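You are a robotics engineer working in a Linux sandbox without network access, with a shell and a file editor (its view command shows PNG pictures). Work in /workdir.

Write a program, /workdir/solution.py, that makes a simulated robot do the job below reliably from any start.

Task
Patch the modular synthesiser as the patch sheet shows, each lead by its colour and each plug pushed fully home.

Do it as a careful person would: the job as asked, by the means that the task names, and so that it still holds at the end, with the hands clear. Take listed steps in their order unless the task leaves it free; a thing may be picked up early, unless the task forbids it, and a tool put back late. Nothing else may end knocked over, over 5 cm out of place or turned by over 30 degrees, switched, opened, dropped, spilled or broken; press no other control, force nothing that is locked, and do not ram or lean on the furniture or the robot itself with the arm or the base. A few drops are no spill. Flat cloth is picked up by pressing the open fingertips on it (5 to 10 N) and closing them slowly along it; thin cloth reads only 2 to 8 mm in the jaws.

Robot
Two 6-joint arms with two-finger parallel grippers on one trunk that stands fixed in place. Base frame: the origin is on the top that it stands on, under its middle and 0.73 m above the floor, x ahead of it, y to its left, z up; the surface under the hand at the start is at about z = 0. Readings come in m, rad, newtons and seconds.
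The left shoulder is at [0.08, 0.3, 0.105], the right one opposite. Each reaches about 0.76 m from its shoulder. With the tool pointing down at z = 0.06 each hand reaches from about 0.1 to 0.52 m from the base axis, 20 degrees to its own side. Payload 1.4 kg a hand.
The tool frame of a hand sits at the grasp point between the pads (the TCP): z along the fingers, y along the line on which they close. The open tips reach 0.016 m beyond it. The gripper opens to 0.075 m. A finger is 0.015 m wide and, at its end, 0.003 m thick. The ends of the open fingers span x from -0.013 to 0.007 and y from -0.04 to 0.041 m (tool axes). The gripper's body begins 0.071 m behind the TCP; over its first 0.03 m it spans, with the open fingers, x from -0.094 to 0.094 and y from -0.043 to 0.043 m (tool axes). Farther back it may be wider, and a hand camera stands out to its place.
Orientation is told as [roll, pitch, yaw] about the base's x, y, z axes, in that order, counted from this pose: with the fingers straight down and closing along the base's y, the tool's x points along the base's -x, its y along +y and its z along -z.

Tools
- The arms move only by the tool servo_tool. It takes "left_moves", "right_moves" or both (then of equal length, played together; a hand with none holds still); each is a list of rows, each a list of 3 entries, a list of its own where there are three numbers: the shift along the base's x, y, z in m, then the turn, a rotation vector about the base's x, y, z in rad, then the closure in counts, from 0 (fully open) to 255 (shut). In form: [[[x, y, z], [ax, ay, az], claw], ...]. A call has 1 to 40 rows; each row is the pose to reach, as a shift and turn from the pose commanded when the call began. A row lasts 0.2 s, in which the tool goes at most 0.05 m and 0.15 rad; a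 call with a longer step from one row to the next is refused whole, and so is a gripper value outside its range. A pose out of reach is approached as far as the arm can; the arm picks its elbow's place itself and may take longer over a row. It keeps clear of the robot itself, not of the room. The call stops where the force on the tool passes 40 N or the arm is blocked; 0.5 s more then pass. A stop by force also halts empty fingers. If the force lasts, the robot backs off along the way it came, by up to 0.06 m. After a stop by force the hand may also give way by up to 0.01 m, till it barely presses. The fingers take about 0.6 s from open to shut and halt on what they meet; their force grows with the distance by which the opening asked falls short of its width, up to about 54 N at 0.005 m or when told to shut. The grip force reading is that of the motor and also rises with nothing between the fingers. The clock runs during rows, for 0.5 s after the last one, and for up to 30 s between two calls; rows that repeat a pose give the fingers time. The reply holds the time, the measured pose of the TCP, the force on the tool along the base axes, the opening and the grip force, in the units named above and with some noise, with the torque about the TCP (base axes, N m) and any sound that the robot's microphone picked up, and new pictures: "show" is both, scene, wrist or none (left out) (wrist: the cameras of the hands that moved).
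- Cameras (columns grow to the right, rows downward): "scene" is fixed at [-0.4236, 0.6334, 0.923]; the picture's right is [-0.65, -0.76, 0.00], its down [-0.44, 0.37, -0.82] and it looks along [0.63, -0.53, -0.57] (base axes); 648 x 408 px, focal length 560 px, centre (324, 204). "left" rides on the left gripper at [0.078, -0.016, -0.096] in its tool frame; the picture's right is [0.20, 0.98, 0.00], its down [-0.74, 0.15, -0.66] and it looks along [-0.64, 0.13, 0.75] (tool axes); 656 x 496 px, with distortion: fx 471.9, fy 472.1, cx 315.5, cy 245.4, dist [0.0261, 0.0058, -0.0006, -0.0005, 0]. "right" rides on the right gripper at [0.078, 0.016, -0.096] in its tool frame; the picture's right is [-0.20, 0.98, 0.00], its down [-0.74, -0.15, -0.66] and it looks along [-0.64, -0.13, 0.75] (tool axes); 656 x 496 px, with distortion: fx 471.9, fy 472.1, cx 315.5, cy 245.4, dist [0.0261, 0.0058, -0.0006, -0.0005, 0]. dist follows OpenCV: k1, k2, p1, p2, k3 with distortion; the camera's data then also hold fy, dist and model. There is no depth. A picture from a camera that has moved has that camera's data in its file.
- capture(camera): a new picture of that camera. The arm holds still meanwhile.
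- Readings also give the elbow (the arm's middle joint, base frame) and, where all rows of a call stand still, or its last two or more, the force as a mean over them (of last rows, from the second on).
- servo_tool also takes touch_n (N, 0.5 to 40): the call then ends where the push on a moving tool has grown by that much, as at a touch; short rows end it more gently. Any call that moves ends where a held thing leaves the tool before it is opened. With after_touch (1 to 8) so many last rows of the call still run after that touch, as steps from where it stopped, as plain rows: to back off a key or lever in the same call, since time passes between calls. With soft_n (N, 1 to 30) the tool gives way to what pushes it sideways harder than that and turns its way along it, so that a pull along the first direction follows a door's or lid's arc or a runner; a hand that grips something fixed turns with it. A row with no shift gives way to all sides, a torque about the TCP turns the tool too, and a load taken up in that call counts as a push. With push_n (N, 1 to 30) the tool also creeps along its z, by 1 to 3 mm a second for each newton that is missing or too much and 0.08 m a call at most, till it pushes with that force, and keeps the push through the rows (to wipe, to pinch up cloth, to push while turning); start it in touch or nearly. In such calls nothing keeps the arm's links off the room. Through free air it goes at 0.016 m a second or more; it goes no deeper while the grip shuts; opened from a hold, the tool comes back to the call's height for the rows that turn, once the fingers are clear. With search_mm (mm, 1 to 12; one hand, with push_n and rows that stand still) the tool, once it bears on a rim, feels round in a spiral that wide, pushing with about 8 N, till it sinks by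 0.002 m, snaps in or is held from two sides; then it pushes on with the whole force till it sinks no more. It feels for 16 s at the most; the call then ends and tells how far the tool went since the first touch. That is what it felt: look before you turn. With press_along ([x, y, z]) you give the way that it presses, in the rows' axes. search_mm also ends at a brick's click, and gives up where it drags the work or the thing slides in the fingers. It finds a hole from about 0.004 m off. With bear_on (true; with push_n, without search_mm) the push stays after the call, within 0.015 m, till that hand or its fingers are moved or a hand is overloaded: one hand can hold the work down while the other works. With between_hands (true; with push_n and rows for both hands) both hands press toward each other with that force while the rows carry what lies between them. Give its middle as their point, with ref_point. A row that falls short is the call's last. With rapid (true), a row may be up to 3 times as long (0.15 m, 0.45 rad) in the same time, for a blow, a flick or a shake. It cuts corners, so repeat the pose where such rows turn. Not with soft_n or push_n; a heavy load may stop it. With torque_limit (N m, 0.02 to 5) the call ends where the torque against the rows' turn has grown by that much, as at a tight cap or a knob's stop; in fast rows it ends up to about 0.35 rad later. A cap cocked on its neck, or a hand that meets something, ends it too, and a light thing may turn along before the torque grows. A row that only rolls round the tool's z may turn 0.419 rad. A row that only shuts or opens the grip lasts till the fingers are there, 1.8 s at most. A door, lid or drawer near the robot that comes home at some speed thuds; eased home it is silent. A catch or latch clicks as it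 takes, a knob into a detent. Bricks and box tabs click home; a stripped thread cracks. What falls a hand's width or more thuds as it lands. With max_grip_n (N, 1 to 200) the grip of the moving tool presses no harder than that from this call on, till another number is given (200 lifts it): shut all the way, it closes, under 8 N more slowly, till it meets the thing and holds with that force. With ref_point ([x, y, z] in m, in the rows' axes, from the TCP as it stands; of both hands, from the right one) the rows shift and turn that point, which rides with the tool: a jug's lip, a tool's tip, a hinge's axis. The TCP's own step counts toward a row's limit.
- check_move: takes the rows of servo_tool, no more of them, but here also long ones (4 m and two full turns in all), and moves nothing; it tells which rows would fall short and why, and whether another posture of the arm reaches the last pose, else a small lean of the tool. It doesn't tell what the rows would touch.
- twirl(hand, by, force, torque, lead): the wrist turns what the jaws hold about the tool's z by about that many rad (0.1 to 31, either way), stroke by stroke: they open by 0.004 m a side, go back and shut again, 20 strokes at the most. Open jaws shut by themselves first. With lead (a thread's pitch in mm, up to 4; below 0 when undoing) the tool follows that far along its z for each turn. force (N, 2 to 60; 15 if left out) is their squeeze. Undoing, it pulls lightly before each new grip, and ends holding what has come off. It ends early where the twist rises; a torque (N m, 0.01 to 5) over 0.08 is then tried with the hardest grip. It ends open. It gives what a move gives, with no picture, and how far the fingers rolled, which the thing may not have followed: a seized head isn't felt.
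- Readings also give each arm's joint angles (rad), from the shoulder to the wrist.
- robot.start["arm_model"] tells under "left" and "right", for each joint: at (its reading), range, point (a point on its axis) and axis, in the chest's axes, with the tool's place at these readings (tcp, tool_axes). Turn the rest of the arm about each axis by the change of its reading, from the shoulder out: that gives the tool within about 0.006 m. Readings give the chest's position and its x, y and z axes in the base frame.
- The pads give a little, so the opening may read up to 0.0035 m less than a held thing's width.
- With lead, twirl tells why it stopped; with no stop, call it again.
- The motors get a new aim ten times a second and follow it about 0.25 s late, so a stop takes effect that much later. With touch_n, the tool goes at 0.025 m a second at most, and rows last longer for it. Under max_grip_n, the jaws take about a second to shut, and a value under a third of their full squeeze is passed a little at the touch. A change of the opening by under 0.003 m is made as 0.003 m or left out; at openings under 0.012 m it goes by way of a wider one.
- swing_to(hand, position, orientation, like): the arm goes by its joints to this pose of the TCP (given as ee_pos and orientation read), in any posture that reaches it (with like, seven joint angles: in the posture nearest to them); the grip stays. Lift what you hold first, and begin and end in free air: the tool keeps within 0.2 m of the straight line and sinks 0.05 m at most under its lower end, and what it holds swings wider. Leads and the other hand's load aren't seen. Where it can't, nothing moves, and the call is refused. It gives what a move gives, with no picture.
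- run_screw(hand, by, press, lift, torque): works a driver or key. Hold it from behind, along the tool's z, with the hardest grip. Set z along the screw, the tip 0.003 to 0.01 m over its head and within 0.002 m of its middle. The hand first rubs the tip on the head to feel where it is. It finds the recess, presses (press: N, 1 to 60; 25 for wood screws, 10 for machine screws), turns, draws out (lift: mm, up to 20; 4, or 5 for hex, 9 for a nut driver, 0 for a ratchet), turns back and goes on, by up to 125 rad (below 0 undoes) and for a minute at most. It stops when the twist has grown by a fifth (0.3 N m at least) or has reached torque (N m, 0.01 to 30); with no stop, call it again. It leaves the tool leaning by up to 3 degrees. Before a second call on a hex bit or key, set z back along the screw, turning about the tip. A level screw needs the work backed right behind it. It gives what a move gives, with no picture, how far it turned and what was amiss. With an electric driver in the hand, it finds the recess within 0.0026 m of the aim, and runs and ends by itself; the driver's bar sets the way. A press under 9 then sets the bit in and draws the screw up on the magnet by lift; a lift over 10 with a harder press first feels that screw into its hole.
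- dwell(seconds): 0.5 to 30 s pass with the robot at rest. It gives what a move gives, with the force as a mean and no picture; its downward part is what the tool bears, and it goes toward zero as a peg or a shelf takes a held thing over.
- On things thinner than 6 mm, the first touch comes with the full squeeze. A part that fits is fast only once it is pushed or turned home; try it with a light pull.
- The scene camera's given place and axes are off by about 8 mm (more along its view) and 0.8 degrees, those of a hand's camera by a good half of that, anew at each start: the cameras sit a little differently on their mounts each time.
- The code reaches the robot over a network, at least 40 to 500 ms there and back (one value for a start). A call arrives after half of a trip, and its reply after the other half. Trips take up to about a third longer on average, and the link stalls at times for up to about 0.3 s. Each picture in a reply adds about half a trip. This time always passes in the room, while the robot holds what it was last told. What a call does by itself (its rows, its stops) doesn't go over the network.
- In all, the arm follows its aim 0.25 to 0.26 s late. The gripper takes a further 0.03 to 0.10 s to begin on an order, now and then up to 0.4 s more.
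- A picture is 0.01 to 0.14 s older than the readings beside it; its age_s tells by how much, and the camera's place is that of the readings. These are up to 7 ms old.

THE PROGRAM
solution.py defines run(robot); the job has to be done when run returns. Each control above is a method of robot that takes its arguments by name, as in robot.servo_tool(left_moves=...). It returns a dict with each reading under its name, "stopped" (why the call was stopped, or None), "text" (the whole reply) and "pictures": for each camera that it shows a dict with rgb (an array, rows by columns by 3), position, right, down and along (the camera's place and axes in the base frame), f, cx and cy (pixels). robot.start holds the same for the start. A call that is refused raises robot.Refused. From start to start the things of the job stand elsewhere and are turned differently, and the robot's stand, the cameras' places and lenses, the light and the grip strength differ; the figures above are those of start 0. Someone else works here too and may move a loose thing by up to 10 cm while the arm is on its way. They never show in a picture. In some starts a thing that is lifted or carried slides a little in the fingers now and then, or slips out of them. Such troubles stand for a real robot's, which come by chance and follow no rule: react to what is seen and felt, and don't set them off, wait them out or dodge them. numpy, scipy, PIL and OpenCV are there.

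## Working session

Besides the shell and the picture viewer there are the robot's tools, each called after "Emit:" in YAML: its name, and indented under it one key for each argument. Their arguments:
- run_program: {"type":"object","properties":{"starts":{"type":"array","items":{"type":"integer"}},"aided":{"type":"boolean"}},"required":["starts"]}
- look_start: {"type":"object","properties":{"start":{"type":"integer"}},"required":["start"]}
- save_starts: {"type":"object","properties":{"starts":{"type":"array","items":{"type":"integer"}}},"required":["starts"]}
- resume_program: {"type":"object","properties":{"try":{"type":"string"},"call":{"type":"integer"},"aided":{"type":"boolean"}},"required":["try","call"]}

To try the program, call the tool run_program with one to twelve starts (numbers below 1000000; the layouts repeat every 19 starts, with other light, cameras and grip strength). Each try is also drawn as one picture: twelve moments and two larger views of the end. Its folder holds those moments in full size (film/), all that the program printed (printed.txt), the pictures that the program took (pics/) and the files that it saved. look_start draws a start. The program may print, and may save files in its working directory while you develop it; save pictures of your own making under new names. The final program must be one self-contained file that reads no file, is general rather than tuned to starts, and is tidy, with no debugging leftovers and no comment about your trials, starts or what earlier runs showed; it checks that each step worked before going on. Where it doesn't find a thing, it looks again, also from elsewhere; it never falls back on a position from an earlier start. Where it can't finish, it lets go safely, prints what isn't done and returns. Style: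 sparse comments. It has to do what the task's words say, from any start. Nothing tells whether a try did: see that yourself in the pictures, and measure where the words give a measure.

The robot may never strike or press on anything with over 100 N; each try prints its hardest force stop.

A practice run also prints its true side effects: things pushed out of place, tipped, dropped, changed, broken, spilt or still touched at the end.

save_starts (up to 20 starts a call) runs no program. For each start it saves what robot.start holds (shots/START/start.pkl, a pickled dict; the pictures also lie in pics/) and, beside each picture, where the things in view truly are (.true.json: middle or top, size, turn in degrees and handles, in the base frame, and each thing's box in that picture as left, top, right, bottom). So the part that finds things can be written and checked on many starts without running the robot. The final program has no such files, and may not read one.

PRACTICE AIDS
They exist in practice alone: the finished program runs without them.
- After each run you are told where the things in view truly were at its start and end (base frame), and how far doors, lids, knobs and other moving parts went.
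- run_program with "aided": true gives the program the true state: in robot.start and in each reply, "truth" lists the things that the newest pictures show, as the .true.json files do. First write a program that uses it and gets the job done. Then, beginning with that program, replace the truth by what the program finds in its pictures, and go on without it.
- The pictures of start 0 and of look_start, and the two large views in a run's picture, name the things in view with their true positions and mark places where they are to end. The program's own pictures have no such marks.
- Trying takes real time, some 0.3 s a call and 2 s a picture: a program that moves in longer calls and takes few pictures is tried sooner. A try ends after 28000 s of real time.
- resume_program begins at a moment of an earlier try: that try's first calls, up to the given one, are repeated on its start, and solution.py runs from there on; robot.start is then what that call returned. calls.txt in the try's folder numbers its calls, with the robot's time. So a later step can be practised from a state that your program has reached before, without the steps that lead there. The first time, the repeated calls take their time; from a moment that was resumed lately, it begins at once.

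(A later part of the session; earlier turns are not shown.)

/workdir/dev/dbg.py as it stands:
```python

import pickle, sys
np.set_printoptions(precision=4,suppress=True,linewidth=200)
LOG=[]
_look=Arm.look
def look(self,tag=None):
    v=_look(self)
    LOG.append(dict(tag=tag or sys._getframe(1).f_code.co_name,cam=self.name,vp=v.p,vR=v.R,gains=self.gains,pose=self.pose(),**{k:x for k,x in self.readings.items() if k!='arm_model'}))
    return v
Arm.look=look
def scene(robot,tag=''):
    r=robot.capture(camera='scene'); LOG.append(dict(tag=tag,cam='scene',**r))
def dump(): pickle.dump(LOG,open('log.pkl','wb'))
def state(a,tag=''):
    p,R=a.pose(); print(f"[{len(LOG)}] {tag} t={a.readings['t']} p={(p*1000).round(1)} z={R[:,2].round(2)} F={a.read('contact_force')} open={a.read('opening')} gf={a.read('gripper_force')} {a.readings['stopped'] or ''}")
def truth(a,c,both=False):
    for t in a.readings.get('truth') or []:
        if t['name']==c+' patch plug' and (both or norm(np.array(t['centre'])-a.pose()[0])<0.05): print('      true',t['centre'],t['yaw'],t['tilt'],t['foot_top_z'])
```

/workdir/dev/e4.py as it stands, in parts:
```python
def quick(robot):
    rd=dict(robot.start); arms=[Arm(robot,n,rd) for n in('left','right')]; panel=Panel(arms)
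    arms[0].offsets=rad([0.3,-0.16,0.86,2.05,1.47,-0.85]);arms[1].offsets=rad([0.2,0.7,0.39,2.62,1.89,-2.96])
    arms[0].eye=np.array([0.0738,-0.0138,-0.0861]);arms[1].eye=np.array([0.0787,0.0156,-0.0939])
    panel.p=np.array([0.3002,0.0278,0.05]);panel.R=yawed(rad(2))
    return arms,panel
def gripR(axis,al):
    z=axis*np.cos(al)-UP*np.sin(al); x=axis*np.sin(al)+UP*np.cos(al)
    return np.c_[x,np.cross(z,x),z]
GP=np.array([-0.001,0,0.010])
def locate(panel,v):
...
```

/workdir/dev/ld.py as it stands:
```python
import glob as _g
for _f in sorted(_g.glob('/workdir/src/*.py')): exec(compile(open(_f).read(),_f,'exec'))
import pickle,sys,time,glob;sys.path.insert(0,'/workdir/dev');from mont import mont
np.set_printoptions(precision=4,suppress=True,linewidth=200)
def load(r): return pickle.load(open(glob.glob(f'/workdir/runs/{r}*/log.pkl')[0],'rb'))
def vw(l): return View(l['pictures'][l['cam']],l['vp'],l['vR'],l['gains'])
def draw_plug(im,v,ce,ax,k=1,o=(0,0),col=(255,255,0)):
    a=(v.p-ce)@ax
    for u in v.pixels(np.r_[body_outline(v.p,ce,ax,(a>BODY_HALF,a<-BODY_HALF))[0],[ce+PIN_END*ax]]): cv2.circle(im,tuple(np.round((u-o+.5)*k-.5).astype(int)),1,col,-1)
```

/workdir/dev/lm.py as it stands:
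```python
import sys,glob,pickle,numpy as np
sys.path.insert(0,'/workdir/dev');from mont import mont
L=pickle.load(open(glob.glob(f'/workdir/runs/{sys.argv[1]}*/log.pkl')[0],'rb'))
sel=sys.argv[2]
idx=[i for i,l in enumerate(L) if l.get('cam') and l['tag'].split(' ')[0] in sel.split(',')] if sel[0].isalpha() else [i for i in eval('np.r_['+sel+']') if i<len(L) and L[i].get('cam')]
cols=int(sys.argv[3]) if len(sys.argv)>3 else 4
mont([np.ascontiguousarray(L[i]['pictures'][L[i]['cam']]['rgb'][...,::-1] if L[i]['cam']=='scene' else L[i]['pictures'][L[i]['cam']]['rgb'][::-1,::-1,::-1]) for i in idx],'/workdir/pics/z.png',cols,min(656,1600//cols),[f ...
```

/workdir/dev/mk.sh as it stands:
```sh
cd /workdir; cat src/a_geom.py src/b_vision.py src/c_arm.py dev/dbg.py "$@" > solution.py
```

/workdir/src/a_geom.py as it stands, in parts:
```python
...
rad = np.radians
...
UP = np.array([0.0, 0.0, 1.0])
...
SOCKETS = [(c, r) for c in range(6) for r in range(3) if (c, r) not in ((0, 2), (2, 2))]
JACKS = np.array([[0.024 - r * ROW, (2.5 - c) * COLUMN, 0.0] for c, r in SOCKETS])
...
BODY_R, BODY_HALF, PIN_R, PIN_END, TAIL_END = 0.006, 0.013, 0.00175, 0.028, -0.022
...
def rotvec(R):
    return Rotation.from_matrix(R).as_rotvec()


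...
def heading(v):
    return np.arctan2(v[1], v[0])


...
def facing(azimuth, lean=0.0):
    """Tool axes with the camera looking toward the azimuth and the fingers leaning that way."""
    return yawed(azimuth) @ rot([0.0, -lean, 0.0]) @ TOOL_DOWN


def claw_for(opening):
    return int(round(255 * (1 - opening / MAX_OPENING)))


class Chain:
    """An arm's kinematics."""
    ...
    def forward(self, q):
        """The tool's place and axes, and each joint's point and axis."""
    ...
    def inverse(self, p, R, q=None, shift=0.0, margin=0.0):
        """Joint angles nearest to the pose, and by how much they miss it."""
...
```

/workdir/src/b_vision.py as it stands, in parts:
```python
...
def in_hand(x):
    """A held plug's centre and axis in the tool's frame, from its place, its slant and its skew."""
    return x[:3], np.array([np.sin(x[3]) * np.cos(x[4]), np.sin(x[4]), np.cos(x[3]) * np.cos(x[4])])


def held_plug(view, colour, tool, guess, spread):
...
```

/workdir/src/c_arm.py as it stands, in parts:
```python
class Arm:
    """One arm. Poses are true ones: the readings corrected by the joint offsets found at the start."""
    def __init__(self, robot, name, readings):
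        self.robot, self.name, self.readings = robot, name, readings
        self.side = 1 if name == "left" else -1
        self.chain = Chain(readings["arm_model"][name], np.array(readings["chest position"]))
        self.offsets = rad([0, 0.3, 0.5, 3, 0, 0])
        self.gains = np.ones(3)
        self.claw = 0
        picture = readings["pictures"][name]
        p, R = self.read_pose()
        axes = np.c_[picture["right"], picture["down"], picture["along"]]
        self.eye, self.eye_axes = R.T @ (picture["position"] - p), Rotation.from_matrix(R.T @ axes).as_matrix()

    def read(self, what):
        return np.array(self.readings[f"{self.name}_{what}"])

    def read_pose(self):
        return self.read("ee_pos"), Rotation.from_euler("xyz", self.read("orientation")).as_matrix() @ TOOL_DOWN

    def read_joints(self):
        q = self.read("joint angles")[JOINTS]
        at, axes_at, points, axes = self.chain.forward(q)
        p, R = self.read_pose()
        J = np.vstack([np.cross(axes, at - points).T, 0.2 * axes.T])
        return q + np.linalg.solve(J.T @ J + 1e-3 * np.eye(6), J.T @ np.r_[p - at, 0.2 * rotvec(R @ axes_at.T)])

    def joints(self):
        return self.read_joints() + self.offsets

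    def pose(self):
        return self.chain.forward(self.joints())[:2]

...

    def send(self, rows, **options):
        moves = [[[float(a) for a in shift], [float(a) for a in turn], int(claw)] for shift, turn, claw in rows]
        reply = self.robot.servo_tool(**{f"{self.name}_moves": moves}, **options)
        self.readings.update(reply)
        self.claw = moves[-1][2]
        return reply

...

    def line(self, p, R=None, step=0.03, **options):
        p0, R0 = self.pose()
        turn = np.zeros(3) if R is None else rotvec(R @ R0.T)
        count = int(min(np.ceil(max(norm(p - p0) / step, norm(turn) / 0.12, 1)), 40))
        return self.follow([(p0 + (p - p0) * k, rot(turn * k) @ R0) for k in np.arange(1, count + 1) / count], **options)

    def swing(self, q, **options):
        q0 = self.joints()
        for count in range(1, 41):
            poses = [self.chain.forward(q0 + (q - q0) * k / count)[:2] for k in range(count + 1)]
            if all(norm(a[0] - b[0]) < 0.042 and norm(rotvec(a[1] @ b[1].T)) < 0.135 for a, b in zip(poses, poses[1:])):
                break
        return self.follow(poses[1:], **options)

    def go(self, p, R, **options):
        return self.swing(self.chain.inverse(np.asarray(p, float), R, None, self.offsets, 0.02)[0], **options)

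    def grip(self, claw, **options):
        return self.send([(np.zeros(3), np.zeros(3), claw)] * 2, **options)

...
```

Emit:
run_program:
  starts: [9]
  aided: true

```text
start 9: the program ran to its end; ended at 56 s after 36 calls; force stops 0; side effects: synth green lead a is still touched; picture: runs/009_start9/film.png
truly, at the start (base frame, m): red patch lead middle [0.552, 0.393, 0.003]; red patch plug middle [0.518, 0.302, 0.006], turned 159.0 degrees; red patch plug middle [0.557, 0.287, 0.006], turned 159.0 degrees; yellow patch lead middle [0.597, -0.347, 0.003]; yellow patch plug middle [0.603, -0.245, 0.006], turned 165.0 degrees; yellow patch plug middle [0.644, -0.256, 0.006], turned 165.0 degrees; blue patch lead middle [0.524, -0.392, 0.003]; blue patch plug middle [0.502, -0.292, 0.006], turned -179.0 degrees; blue patch plug middle [0.544, -0.292, 0.006], turned -179.0 degrees; green patch lead middle [0.424, 0.384, 0.003]; green patch plug middle [0.429, 0.282, 0.006], turned -166.0 degrees; green patch plug middle [0.469, 0.292, 0.006], turned -166.0 degrees; orange patch lead middle [0.418, -0.353, 0.003]; orange patch plug middle [0.426, -0.251, 0.006], turned 164.0 degrees; orange patch plug middle [0.466, -0.262, 0.006], turned 164.0 degrees; purple patch lead middle [0.6, 0.46, 0.003]
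truly, at the end (base frame, m): red patch lead middle [0.552, 0.393, 0.003]; red patch plug middle [0.518, 0.302, 0.006], turned 159.0 degrees; red patch plug middle [0.557, 0.287, 0.006], turned 159.0 degrees; yellow patch lead middle [0.597, -0.347, 0.003]; blue patch lead middle [0.524, -0.392, 0.003]; blue patch plug middle [0.502, -0.292, 0.006], turned -179.0 degrees; blue patch plug middle [0.544, -0.292, 0.006], turned -179.0 degrees; green patch lead middle [0.392, 0.036, 0.135]; green patch plug middle [0.303, 0.067, 0.117], turned 82.0 degrees; green patch plug middle [0.422, 0.079, 0.018], turned 113.0 degrees; orange patch lead middle [0.418, -0.353, 0.003]; orange patch plug middle [0.426, -0.251, 0.006], turned 164.0 degrees; orange patch plug middle [0.466, -0.262, 0.006], turned 164.0 degrees; purple patch lead middle [0.6, 0.46, 0.003]; purple patch plug middle [0.578, 0.36, 0.006], turned 179.0 degrees; modular synthesiser middle [0.312, 0.029, 0.037], turned -88.0 degrees
[0] grip t=9.6 p=[411.1 290.1  18.5] z=[ 0.12 -0.47 -0.88] F=[-1.9 -1.4  0.4] open=0.011 gf=17.7 
      true [0.426, 0.281, 0.006] -166.0 90 [0.0, 0.012]
      true [0.423, 0.28, 0.06] -166.0 90 [0.054, 0.066]
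[1] pre t=17.6 p=[320.2 233.4  62.9] z=[ 0.03  0.17 -0.98] F=[1.9 0.3 1.6] open=0.011 gf=17.4 
      true [0.333, 0.235, 0.05] 172.0 51 [0.029, 0.07]
[3] push t=20.3 p=[320.  217.5  56.6] z=[ 0.01  0.11 -0.99] F=[-4.1  2.8 -0.5] open=0.011 gf=17.5 
      true [0.332, 0.219, 0.043] 172.0 55 [0.024, 0.063]
[4] push t=22.6 p=[320.6 216.3  56. ] z=[-0.01  0.1  -1.  ] F=[-3.1  6.6 -1.1] open=0.011 gf=17.2 
      true [0.333, 0.219, 0.043] 173.0 55 [0.023, 0.062]
[5] push t=25.2 p=[321.3 209.2  56.5] z=[-0.01  0.1  -1.  ] F=[-1.  10.9  3.6] open=0.0114 gf=18.7 
      true [0.333, 0.212, 0.041] -179.0 30 [0.016, 0.067]
[7] back t=28.4 p=[322.9 210.1  68.2] z=[-0.01 -0.06 -1.  ] F=[ 1.3  1.9 -1.6] open=0.0106 gf=51.7 
[-0.0041  0.0002  0.0141  0.3411  0.004 ] [ 4  0 12  4]
      true [0.335, 0.214, 0.051] 179.0 35 [0.027, 0.076]
   rings 10 9 [-0.6  1.2 -0.2] [-0.2 -0.  -0.3]
tip-J [ 2.2927 15.7886 45.6209]
      true [0.302, 0.07, 0.121] 82.0 17 [0.095, 0.147]
   rings 10 9 [-0.6  1.2 -0.2] [-0.2 -0.  -0.3]
tip-J [ 2.3138 15.721  45.6563]
      true [0.302, 0.07, 0.121] 82.0 17 [0.095, 0.147]
[10] search t=51.9 p=[285.5  70.4 131.7] z=[ 0.25 -0.15 -0.96] F=[-0.3 -0.7  0.8] open=0.0106 gf=52.5 
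    ["left hand out of reach, approached as far as the arm can: row 1, 2, 3 (row 1: the arm would meet the robot's body; short by 0.0 m and 0.0 rad)"]
      true [0.304, 0.067, 0.117] 82.0 16 [0.091, 0.143]
[12] press t=53.8 p=[285.4  70.4 131.6] z=[ 0.24 -0.15 -0.96] F=[ 1.7 -1.4  0.6] open=0.0106 gf=52.4 
    ['left hand out of reach, approached as far as the arm can: row 1 (row 1: the arm would meet the other arm; short by 0.004 m and 0.0 rad)']
      true [0.304, 0.067, 0.117] 82.0 16 [0.091, 0.143]
[13] press t=55.2 p=[285.4  70.4 131.6] z=[ 0.25 -0.15 -0.96] F=[ 0.7 -0.5  0.8] open=0.0106 gf=51.7 
    ['left hand out of reach, approached as far as the arm can: row 1 (row 1: the arm would meet the other arm; short by 0.004 m and 0.0 rad)']
      true [0.303, 0.067, 0.117] 82.0 16 [0.091, 0.142]
```

```bash
cd /workdir; python3 dev/lm.py 009 0:12 4; cut -c1-260 runs/009_start9/calls.txt | head -40
```

```text
1 3.7 s servo_tool
2 4.9 s servo_tool
3 7.2 s servo_tool
4 9.6 s servo_tool
5 10.8 s servo_tool
6 11.0 s capture
7 14.6 s servo_tool
8 16.6 s servo_tool
9 17.6 s servo_tool
10 17.9 s capture
11 18.3 s capture
12 20.3 s servo_tool
13 20.6 s capture
14 22.6 s servo_tool
15 22.8 s capture
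16 25.2 s servo_tool
17 25.5 s capture
18 25.9 s capture
19 27.3 s servo_tool
20 28.4 s servo_tool
21 28.7 s capture
22 31.0 s servo_tool
23 32.4 s servo_tool
24 36.0 s servo_tool
25 37.0 s servo_tool
26 37.2 s capture
27 38.5 s servo_tool
28 38.8 s capture
29 51.9 s servo_tool
30 52.2 s capture
31 52.6 s capture
32 53.8 s servo_tool
33 54.0 s capture
34 55.2 s servo_tool
35 55.5 s capture
36 56.0 s capture
```

View /workdir/pics/z.png

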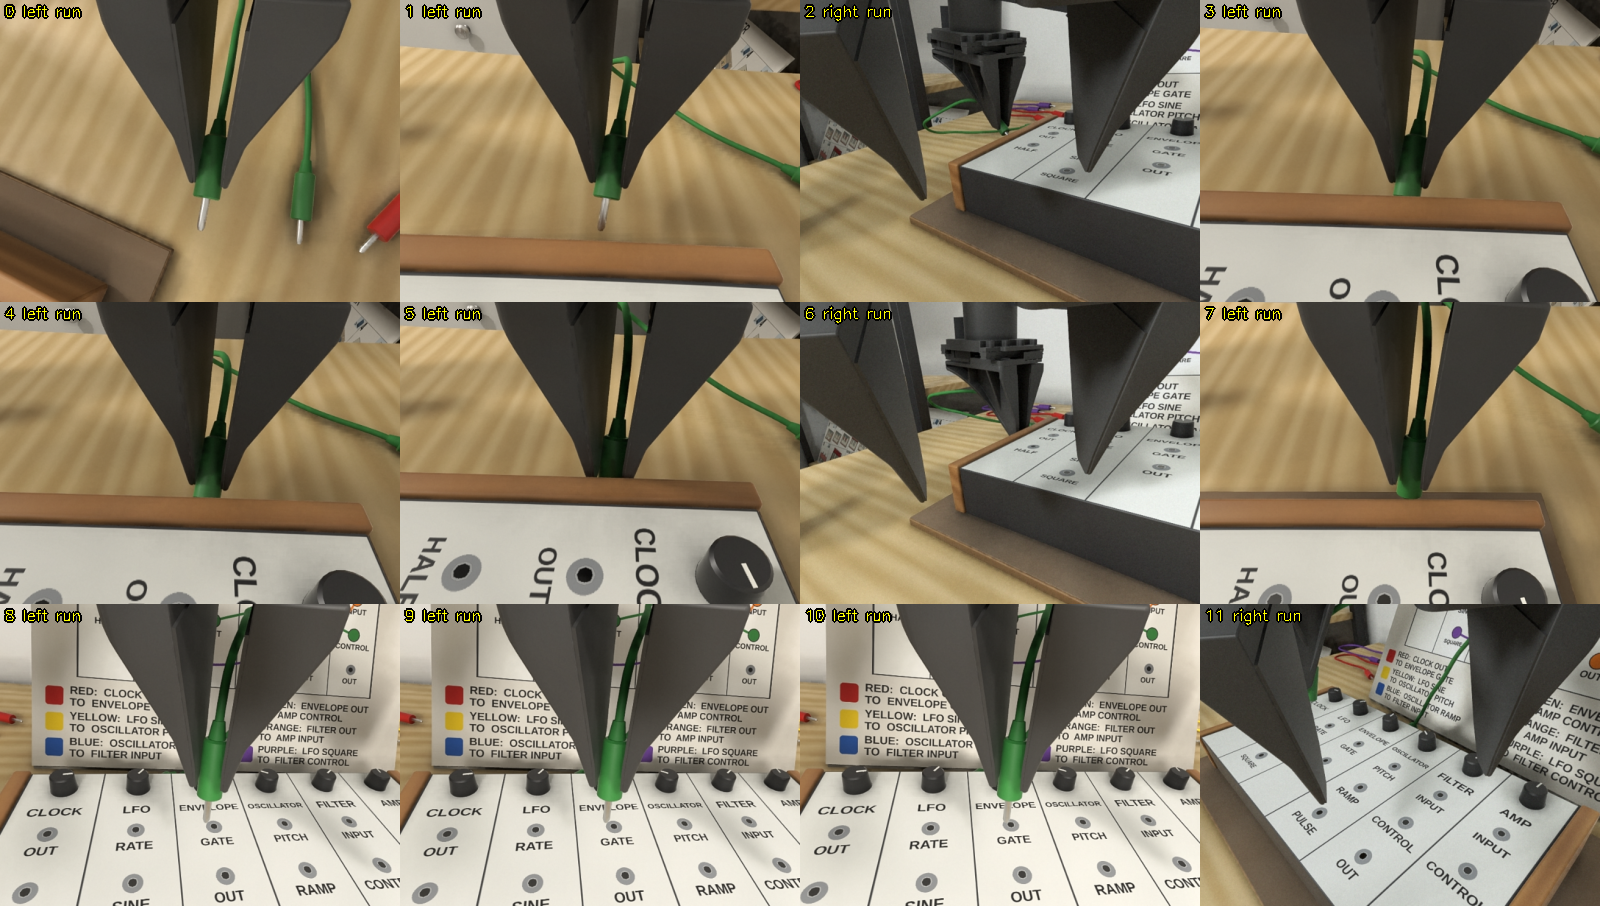

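View /workdir/runs/009_start9/film.png

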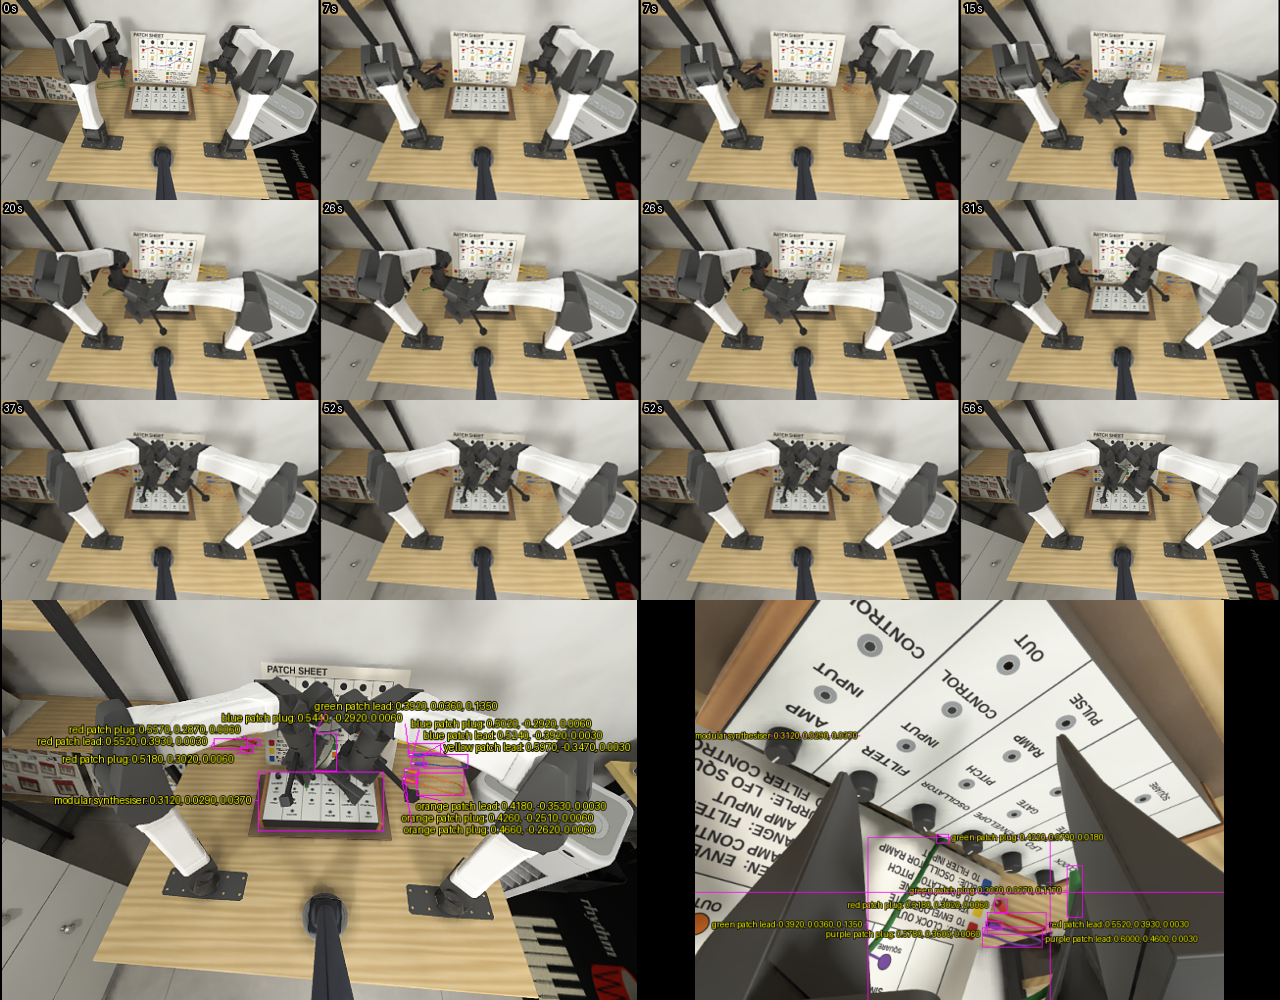

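```bash
cd /workdir; python3 - <<'EOF'
import re
s=open('src/c_arm.py').read()
a=s.index('    def send(');b=s.index('    def line(')
s=s[:a]+'''    def send(self, aims, claw=None, **options):
        """Command these poses, given as the arm reads them."""
        p0, R0 = self.aim
        self.claw = self.claw if claw is None else int(claw)
        moves = [[(p - p0).tolist(), rotvec(R @ R0.T).tolist(), self.claw] for p, R in aims]
        reply = self.robot.servo_tool(**{f"{self.name}_moves": moves}, **options)
        self.readings.update(reply)
        self.aim = self.read_pose() if reply["stopped"] else aims[-1]
        return reply

    def follow(self, poses, **options):
        q, aims = self.joints(), []
        for p, R in poses:
            q = self.chain.inverse(p, R, q, self.offsets)[0]
            aims.append(self.chain.forward(q - self.offsets)[:2])
        return self.send(aims, **options)

    def aimed_joints(self):
        return self.chain.inverse(*self.aim, self.read_joints())[0] + self.offsets

    def aimed_pose(self):
        return self.chain.forward(self.aimed_joints())[:2]

'''+s[b:]
s=s.replace('''step=0.03, **options):
        p0, R0 = self.pose()''','''step=0.03, **options):
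        p0, R0 = self.aimed_pose()''').replace("        q0 = self.joints()\n        for count","        q0 = self.aimed_joints()\n        for count")
s=s.replace("return self.send([(np.zeros(3), np.zeros(3), claw)] * 2, **options)","return self.send([self.aim] * 2, claw, **options)")
s=s.replace("        p, R = self.read_pose()\n        axes =","        p, R = self.aim = self.read_pose()\n        axes =")
open('src/c_arm.py','w').write(s)
EOF
cat >> dev/dbg.py <<'EOF'
MOV=[]
_send=Arm.send
def send(self,aims,claw=None,**o):
    a0=self.aim;r=_send(self,aims,claw,**o)
    MOV.append(dict(arm=self.name,aim0=a0,aims=aims,opt=o,n=len(LOG),q=self.read_joints(),off=self.offsets,**{k:x for k,x in r.items() if k!='pictures'}));return r
Arm.send=send
def dump(): pickle.dump(LOG,open('log.pkl','wb'));pickle.dump(MOV,open('mov.pkl','wb'))
def said(r): print('   ',[l for l in r['text'].split('\n') if not l.startswith(('left_','right_','chest','head','t:','left j','right j'))])
EOF
cat > dev/e6.py <<'EOF'
def run(robot):
  try:
    (a,b),panel=quick(robot)
    print(robot.check_move(left_moves=[[[0,0,0],[0,0,0],0],[[0.3,0,0],[0,0,0],0]]))
    c=np.array([0.4139,0.2851,0.006]);ax=np.array([0.2455,-0.9694,0]);AL=rad(62);R=gripR(ax,AL);c=c-0.002*ax
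    a.go(c-R@GP+0.05*UP,R,claw=claw_for(0.03))
    a.line(c-R@GP+0.015*UP,R); a.line(c-R@GP-0.008*UP,R,step=0.004)
    a.grip(255,max_grip_n=3);a.grip(255); state(a,'grip')
    a.line(a.pose()[0]+0.06*UP);a.look()
    n=panel.R[:,1];W=panel.p+panel.R@[0.0,0.169,0.0];az=heading(n)-rad(10)
    def at(d,lean,z=0.0):
        R=facing(az,rad(lean));return W+n*d+z*UP-R@GP,R
    a.go(*at(0.05,10,0.02));a.line(*at(0.04,10));state(a,'pre');a.look();truth(a,'green')
    for d,lean in((-0.012,0),(-0.03,-8)):
        a.line(*at(d,lean),step=0.005);state(a,'push');a.look();truth(a,'green')
    a.line(*at(0.05,5,0.01));a.grip(255,max_grip_n=200);state(a,'back')
    x,g=held_plug(a.look(),'green',a.pose(),np.array([0,0,0.014,rad(15),0]),np.array([0.004,0.0005,0.004,0.2,0.01]));print(x,g.sum(1));truth(a,'green')
    ce,axt=in_hand(x);tip=ce+PIN_END*axt
    J=panel.p+panel.R@JACKS[SOCKETS.index((2,1))];R=facing(rad(60),x[3])
    a.line(a.pose()[0]+0.06*UP)
    a.line(J+0.025*UP-R@tip,R)
    for h in(0.012,0.006,None):
        t,Q=locate(panel,a.look());p,Ra=a.pose();T=t+Q@(p+Ra@tip);print('tip-J',(T-J)*1000);truth(a,'green')
        if h: a.line(a.aimed_pose()[0]+J+h*UP-T)
    r=a.send([a.aim]*3,push_n=20,search_mm=4,press_along=[0,0,-1]);state(a,'search');said(r);a.look();truth(a,'green')
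    for k in range(2):
        r=a.line(a.aimed_pose()[0]-0.02*UP,step=0.005);state(a,'press');said(r);a.look();truth(a,'green',k)
    scene(robot)
  finally: dump()
EOF
sh dev/mk.sh dev/e4.py dev/e6.py
```

```text
(no output)
```

Emit:
run_program:
  starts: [9]
  aided: true

```text
start 9: the program ran to its end; ended at 56 s after 32 calls; force stops 0; side effects: synth green lead a is still touched; synth green lead is still touched; picture: runs/010_start9/film.png
truly, at the start (base frame, m): red patch lead middle [0.552, 0.393, 0.003]; red patch plug middle [0.518, 0.302, 0.006], turned 159.0 degrees; red patch plug middle [0.557, 0.287, 0.006], turned 159.0 degrees; yellow patch lead middle [0.597, -0.347, 0.003]; yellow patch plug middle [0.603, -0.245, 0.006], turned 165.0 degrees; yellow patch plug middle [0.644, -0.256, 0.006], turned 165.0 degrees; blue patch lead middle [0.524, -0.392, 0.003]; blue patch plug middle [0.502, -0.292, 0.006], turned -179.0 degrees; blue patch plug middle [0.544, -0.292, 0.006], turned -179.0 degrees; green patch lead middle [0.424, 0.384, 0.003]; green patch plug middle [0.429, 0.282, 0.006], turned -166.0 degrees; green patch plug middle [0.469, 0.292, 0.006], turned -166.0 degrees; orange patch lead middle [0.418, -0.353, 0.003]; orange patch plug middle [0.426, -0.251, 0.006], turned 164.0 degrees; orange patch plug middle [0.466, -0.262, 0.006], turned 164.0 degrees; purple patch lead middle [0.6, 0.46, 0.003]
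truly, at the end (base frame, m): red patch lead middle [0.552, 0.393, 0.003]; red patch plug middle [0.518, 0.302, 0.006], turned 159.0 degrees; yellow patch lead middle [0.597, -0.347, 0.003]; yellow patch plug middle [0.603, -0.245, 0.006], turned 165.0 degrees; yellow patch plug middle [0.644, -0.256, 0.006], turned 165.0 degrees; blue patch lead middle [0.524, -0.392, 0.003]; blue patch plug middle [0.502, -0.292, 0.006], turned -179.0 degrees; blue patch plug middle [0.544, -0.292, 0.006], turned -179.0 degrees; green patch lead middle [0.304, 0.158, 0.084]; green patch plug middle [0.296, 0.055, 0.063], turned 157.0 degrees; green patch plug middle [0.384, 0.26, 0.009], turned -38.0 degrees; orange patch lead middle [0.418, -0.353, 0.003]; orange patch plug middle [0.426, -0.251, 0.006], turned 164.0 degrees; orange patch plug middle [0.466, -0.262, 0.006], turned 164.0 degrees; purple patch lead middle [0.6, 0.46, 0.003]; purple patch plug middle [0.578, 0.36, 0.006], turned 179.0 degrees
006], [0.388, -0.41, 0.002]], 'top_z': 0.006}, {'name': 'orange patch plug', 'centre': [0.426, -0.251, 0.006], 'size': [0.012, 0.012, 0.05], 'yaw': 164.0, 'tilt': 90, 'foot_top_z': [0.0, 0.012]}, {'name': 'orange patch plug', 'centre': [0.466, -0.262, 0.006], 'size': [0.012, 0.012, 0.05], 'yaw': 164.0, 'tilt': 90, 'foot_top_z': [0.0, 0.012]}, {'name': 'purple patch lead', 'centre': [0.6, 0.46, 0.003], 'corners': [[0.579, 0.383, 0.006], [0.62, 0.383, 0.006], [0.613, 0.521, 0.002], [0.584, 0.521, 0.001]], 'top_z': 0.006}], 'pictures': {}}
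[0] grip t=11.4 p=[413.1 290.   16.7] z=[ 0.12 -0.47 -0.88] F=[-1.9  0.7  4.9] open=0.0114 gf=7.1 
[1] pre t=16.3 p=[294.1 231.8  62.2] z=[ 0.03  0.16 -0.99] F=[-0.6  0.5  1.8] open=0.0114 gf=7.1 
      true [0.307, 0.232, 0.05] 172.0 52 [0.03, 0.07]
[2] push t=19.8 p=[290.1 204.1  57.3] z=[-0.01  0.09 -1.  ] F=[-2.3  7.   1.5] open=0.0118 gf=3.7 
      true [0.303, 0.21, 0.042] 179.0 28 [0.017, 0.068]
[3] push t=21.9 p=[290.1 202.7  57.1] z=[-0.03  0.04 -1.  ] F=[0.4 8.7 7. ] open=0.0118 gf=4.1 
      true [0.302, 0.21, 0.042] -178.0 28 [0.016, 0.067]
[4] back t=24.9 p=[292.3 244.1  66.8] z=[ 0.    0.08 -1.  ] F=[ 1.1 -1.3 -1. ] open=0.0106 gf=51.5 
[-0.0054 -0.      0.0153  0.4753  0.0045] [ 8  0 12  2]
      true [0.305, 0.247, 0.051] -179.0 25 [0.026, 0.077]
   rings 5 5 [ 0.5 -3.4 -0.5] [-0.1 -0.8 -0.5]
tip-J [ 0.6873 -2.8049 24.9491]
      true [0.296, 0.053, 0.102] 159.0 3 [0.076, 0.127]
   rings 5 5 [-0.4 -3.8 -0.9] [-0.  -0.9 -0.6]
tip-J [ 0.06   -2.0397 13.0908]
      true [0.296, 0.053, 0.09] 160.0 3 [0.064, 0.115]
   rings 5 5 [-0.9 -3.6 -2.2] [ 0.1 -1.2 -0.6]
tip-J [-0.8744  0.3981  3.385 ]
      true [0.295, 0.055, 0.081] 160.0 3 [0.055, 0.106]
[8] search t=50.7 p=[281.1  46.9  78.6] z=[ 0.22  0.39 -0.89] F=[-2.  -0.2 10.8] open=0.0106 gf=51.6 
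    ['left hand out of reach, approached as far as the arm can: row 3 (row 3: joint 6 at its end (1 is at the shoulder); short by 0.0 m and 0.0 rad)', 'the left tool went since the first touch: [0.0007, -0.0002, -0.0051]']
      true [0.297, 0.055, 0.067] 158.0 3 [0.042, 0.092]
[9] press t=52.9 p=[280.7  46.6  73.3] z=[ 0.24  0.39 -0.89] F=[-1.5 -4.  20.2] open=0.0106 gf=52.1 
    ['heard: snap']
      true [0.296, 0.055, 0.063] 158.0 2 [0.038, 0.088]
[10] press t=55.1 p=[279.3  48.3  69.9] z=[ 0.25  0.39 -0.89] F=[-5.4 -2.9 29. ] open=0.0106 gf=52.5 
    []
      true [0.296, 0.055, 0.063] 157.0 2 [0.037, 0.088]
      true [0.384, 0.26, 0.009] -38.0 72 [-0.005, 0.023]
```

```bash
cd /workdir; python3 dev/lm.py 010 2:12 4; head -c 700 runs/010_start9/printed.txt; cat > dev/t9.py <<'EOF'
exec(open('/workdir/dev/ld.py').read())
M=pickle.load(open(glob.glob('/workdir/runs/010*/mov.pkl')[0],'rb'))
st=pickle.load(open('/workdir/shots/9/start.pkl','rb'));ch=Chain(st['arm_model']['left'],np.array(st['chest position']))
print();print([k for k in M[-2]]);print(M[-2]['text'])
for m in M:
    q=m['q'];qc=ch.inverse(*m['aims'][-1],q)[0];p,R,P,A=ch.forward(q)
    tau=np.cross(A,p-P)@np.array(m['left_contact_force'])+A@np.array(m['left_wrist_torque'])
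    print(np.degrees(qc-q).round(2),(-tau).round(2))
print(np.degrees(ch.low),np.degrees(ch.high))
EOF
python3 dev/t9.py
```

```text
{'stopped': None, 'text': 'left hand would fall short: row 2 (row 2: joint 4 at its end (1 is at the shoulder); short by 0.242 m and 0.0 rad; no clear posture reaches the last pose from here)', 'left hand would fall short': 'row 2 (row 2: joint 4 at its end (1 is at the shoulder); short by 0.242 m and 0.0 rad; no clear posture reaches the last pose from here)', 'truth': [{'name': 'red patch lead', 'centre': [0.552, 0.393, 0.003], 'corners': [[0.566, 0.309, 0.006], [0.569, 0.453, 0.002], [0.537, 0.46, 0.002], [0.526, 0.324, 0.006]], 'top_z': 0.006}, {'name': 'red patch plug', 'centre': [0.518, 0.302, 0.006], 'size': [0.012, 0.012, 0.05], 'yaw': 159.0, 'tilt': 90, 'foot_top_z': [0.0, 0.012]}, 
['arm', 'aim0', 'aims', 'opt', 'n', 'q', 'off', 'stopped', 'text', 't', 'left_ee_pos', 'left_orientation', 'left_contact_force', 'left_wrist_torque', 'left_opening', 'left_gripper_force', 'left_joint angles', 'left_elbow', 'right_ee_pos', 'right_orientation', 'right_contact_force', 'right_wrist_torque', 'right_opening', 'right_gripper_force', 'right_joint angles', 'right_elbow', "left joints allow a turn about the tool's z of", 'chest position', 'chest axes', 'head pan, tilt', 'heard', 'truth']
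t: 52.9
left_ee_pos: [0.2864, 0.0347, 0.0741]
left_orientation: [-0.035, -0.431, 1.047]
left_contact_force: [-1.5, -4.0, 20.2]
left_wrist_torque: [0.36, 0.07, 0.0]
left_opening: 0.0106
left_gripper_force: 52.1
left_joint angles: [0.948, 0.372, 0.0, 1.576, 1.347, 1.976, 2.019]
left_elbow: [0.128, 0.206, 0.3509]
right_ee_pos: [0.3983, -0.2958, 0.1199]
right_orientation: [0.007, 0.024, -0.004]
right_contact_force: [0.6, -0.1, 0.5]
right_wrist_torque: [0.0, 0.02, 0.01]
right_opening: 0.0749
right_gripper_force: 0.0
right_joint angles: [0.007, 0.457, 0.0, 1.285, 1.424, 1.564, 0.01]
right_elbow: [0.197, -0.2991, 0.3419]
left joints allow a turn about the tool's z of: [4.189, 0.0]
chest position: [-0.0, 0.0001, 0.105]
chest axes: [[1.0, 0.0, 0.0002], [0.0, 1.0, 0.0], [-0.0002, 0.0, 1.0]]
head pan, tilt: [0.073, 0.986]
heard: snap
[-0.24 -0.74  0.38 -0.43 -0.35  0.5 ] [ 0.29  0.22  0.68  0.41 -0.05 -0.03]
[-0.19  0.47  0.21  0.02 -0.42  0.23] [ 0.12  0.88  1.02  0.3   0.23 -0.04]
[ 0.01  1.16  0.75 -1.31  0.1   0.37] [ 0.25  1.47  0.92 -0.13  0.36 -0.02]
[ 0.19  0.98  0.53 -1.32  0.92  0.23] [ 0.1   1.53  0.54 -0.41  0.42  0.03]
[ 0.19  0.98  0.53 -1.32  0.92  0.23] [ 0.21  1.4   0.5  -0.36  0.3   0.06]
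[ 0.03 -0.78 -0.6   0.58  0.73  0.15] [ 0.22 -0.48 -0.41  0.04 -0.31  0.1 ]
[ 0.3  -0.76  0.53  0.25  0.49  0.26] [ 0.47  0.37  1.55  1.07 -0.11 -0.27]
[-0.05  0.12  0.44 -0.05  0.5   0.25] [ 0.01  0.35  0.2  -0.2   0.01  0.1 ]
[ 1.01  0.5  -0.39 -1.98 -4.74  0.74] [ 1.44  0.25 -0.81 -0.91 -1.03  0.15]
[ 1.31  0.96  0.52 -4.58 -9.56 -0.15] [ 2.27  1.55  1.19 -0.4  -1.38 -0.09]
[ 0.03 -0.81 -0.04  0.18  0.24  0.11] [-0.07 -0.06  0.42  0.44  0.1  -0.07]
[ 0.01 -0.83 -0.02  0.18  0.24  0.09] [-0.27 -0.15  0.15  0.33  0.18 -0.04]
[ 0.21 -0.96 -0.13  0.26  0.29  0.27] [-0.01 -0.48 -0.76 -0.18 -0.05  0.03]
[ 0.26  0.44 -0.49  0.23  0.55  0.45] [ 0.32 -1.08 -2.41 -1.57  0.15  0.33]
[ 0.23 -0.13  0.57 -0.43  0.63  0.27] [ 0.06  0.22  0.99  0.77 -0.06 -0.15]
[ 0.06 -0.45  0.51 -0.47  0.58  0.06] [-0.2   0.61  0.99  0.48  0.04 -0.07]
[ 0.5  -0.87 -2.25  3.44  0.54  1.98] [-0.67  3.28  1.99 -0.69 -0.01  0.23]
[ 0.05 -0.2   0.14  0.66 -0.16  1.91] [-1.3   6.36  5.01 -0.12 -0.15  0.05]
[-0.29  1.51  1.61 -1.98 -0.78  1.93] [-2.04  8.95  6.1  -1.1  -0.06  0.2 ]
[-148.0002  -88.        2.0002  -88.        2.0002 -118.0001] [173.     118.0001 175.0002  88.     178.0002 118.0001]
```

View /workdir/pics/z.png

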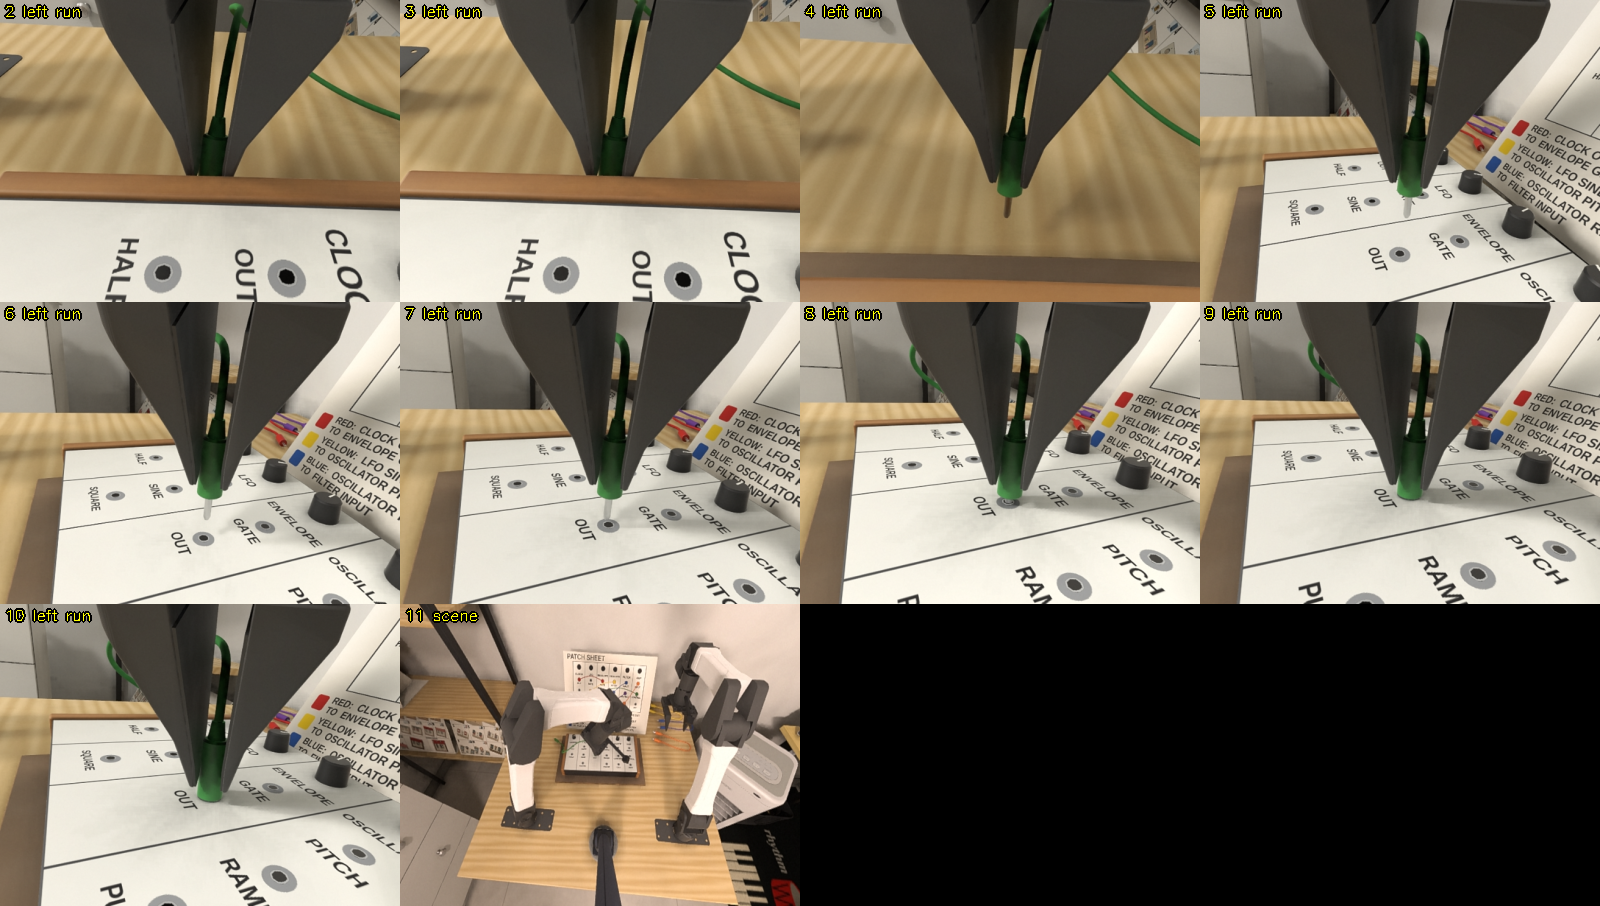

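```bash
cd /workdir; cat > dev/t10.py <<'EOF'
exec(open('/workdir/dev/ld.py').read())
import json
for s in range(19):
    T={}
    for f in glob.glob(f'/workdir/shots/{s}/pics/*.true.json'):
        for t in json.load(open(f))['things']: T[(t['name'],tuple(t['centre']))]=t
    sy=[t for t in T.values() if 'synth' in t['name']];sh=[t for t in T.values() if 'sheet' in t['name']]
    pl=sorted([t for t in T.values() if 'plug' in t['name']],key=lambda t:(t['centre'][1]<0,t['centre'][0]))
    seen=set();o=[]
    for t in pl:
        if t['name'] in seen: continue
        seen.add(t['name']);o.append(f"{t['name'][0]}({t['centre'][0]:.2f},{t['centre'][1]:.2f},{(t['yaw']+90)%180-90:.0f})")
    print(s,[(t['centre'][:2],t.get('yaw')) for t in sy],[(t['centre'][:2],t.get('yaw')) for t in sh],' '.join(o))
L=load('009');a=L[0]['pictures']['left']['rgb'][::-1,::-1,::-1][160:400,280:560]
L2=load('010');b=L2[6]['pictures']['left']['rgb'][::-1,::-1,::-1][160:400,290:400];c=L2[4]['pictures']['left']['rgb'][::-1,::-1,::-1][160:400,290:400]
im=np.hstack([a,b,c]);im=(255*(im/255.)**0.6).astype(np.uint8)
cv2.imwrite('/workdir/pics/z.png',cv2.resize(im,None,fx=3.2,fy=3.2,interpolation=cv2.INTER_CUBIC))
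EOF
python3 dev/t10.py
```

```text
0 [] [] g(0.43,0.21,-2) r(0.52,0.20,22) o(0.43,-0.38,19) b(0.52,-0.34,6) y(0.60,-0.36,-17)
1 [] [] g(0.38,0.38,20) r(0.48,0.33,2) p(0.56,0.36,-11) o(0.39,-0.24,13) b(0.48,-0.20,14)
2 [] [] g(0.33,0.25,10) r(0.40,0.25,1) o(0.33,-0.29,0) b(0.41,-0.32,13) y(0.50,-0.37,10)
3 [] [] g(0.37,0.35,7) r(0.46,0.38,18) p(0.54,0.34,-1) o(0.37,-0.22,-8) b(0.47,-0.24,19)
4 [] [] g(0.37,0.27,2) r(0.47,0.25,6) o(0.38,-0.33,-6) b(0.46,-0.30,7) y(0.55,-0.28,-10)
5 [] [] g(0.33,0.24,-16) r(0.42,0.29,27) o(0.33,-0.29,0) b(0.41,-0.31,2) y(0.50,-0.32,16)
6 [] [] g(0.48,0.30,-7) r(0.56,0.30,4) o(0.48,-0.24,0) b(0.56,-0.29,4) y(0.65,-0.32,15)
7 [] [] g(0.37,0.34,15) r(0.47,0.33,14) o(0.39,-0.19,-5) b(0.46,-0.27,30) y(0.57,-0.24,-22)
8 [] [] g(0.48,0.34,-27) r(0.56,0.34,-1) o(0.49,-0.24,-21) b(0.58,-0.26,-9) y(0.67,-0.28,10)
9 [] [] g(0.43,0.28,14) r(0.52,0.30,-21) o(0.43,-0.25,-16) b(0.50,-0.29,1) y(0.60,-0.24,-15)
10 [] [] g(0.48,0.30,-1) r(0.58,0.31,-4) o(0.49,-0.27,-1) b(0.57,-0.24,-23) y(0.67,-0.24,4)
11 [] [] g(0.36,0.29,-16) r(0.40,0.35,3) p(0.49,0.29,13) o(0.32,-0.25,-5) b(0.41,-0.27,-13) y(0.50,-0.28,-22)
12 [] [] g(0.42,0.30,-1) r(0.52,0.30,-8) o(0.44,-0.27,8) b(0.52,-0.23,4) y(0.59,-0.25,3)
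13 [] [([0.484, -0.082], -87.0)] g(0.38,0.21,-1) r(0.47,0.18,4) p(0.54,0.25,-21) o(0.37,-0.34,-5) b(0.46,-0.35,6)
14 [] [([0.512, -0.08], -91.0)] g(0.37,0.19,-6) r(0.47,0.17,4) o(0.37,-0.35,14) b(0.48,-0.36,23) y(0.59,-0.41,19)
15 [] [] g(0.33,0.33,-4) r(0.45,0.35,-12) o(0.32,-0.28,-7) b(0.41,-0.24,-3) y(0.49,-0.26,10)
16 [] [] g(0.37,0.26,-33) r(0.46,0.20,17) o(0.39,-0.34,0) b(0.47,-0.36,-8) y(0.56,-0.39,2)
17 [] [] g(0.44,0.29,-4) r(0.49,0.36,12) o(0.43,-0.25,-1) b(0.54,-0.25,-1) y(0.62,-0.26,1)
18 [([0.3, 0.027], -94.0)] [] g(0.43,0.30,-2) r(0.55,0.32,11) o(0.43,-0.24,2) b(0.52,-0.28,-13) y(0.61,-0.28,26)
```

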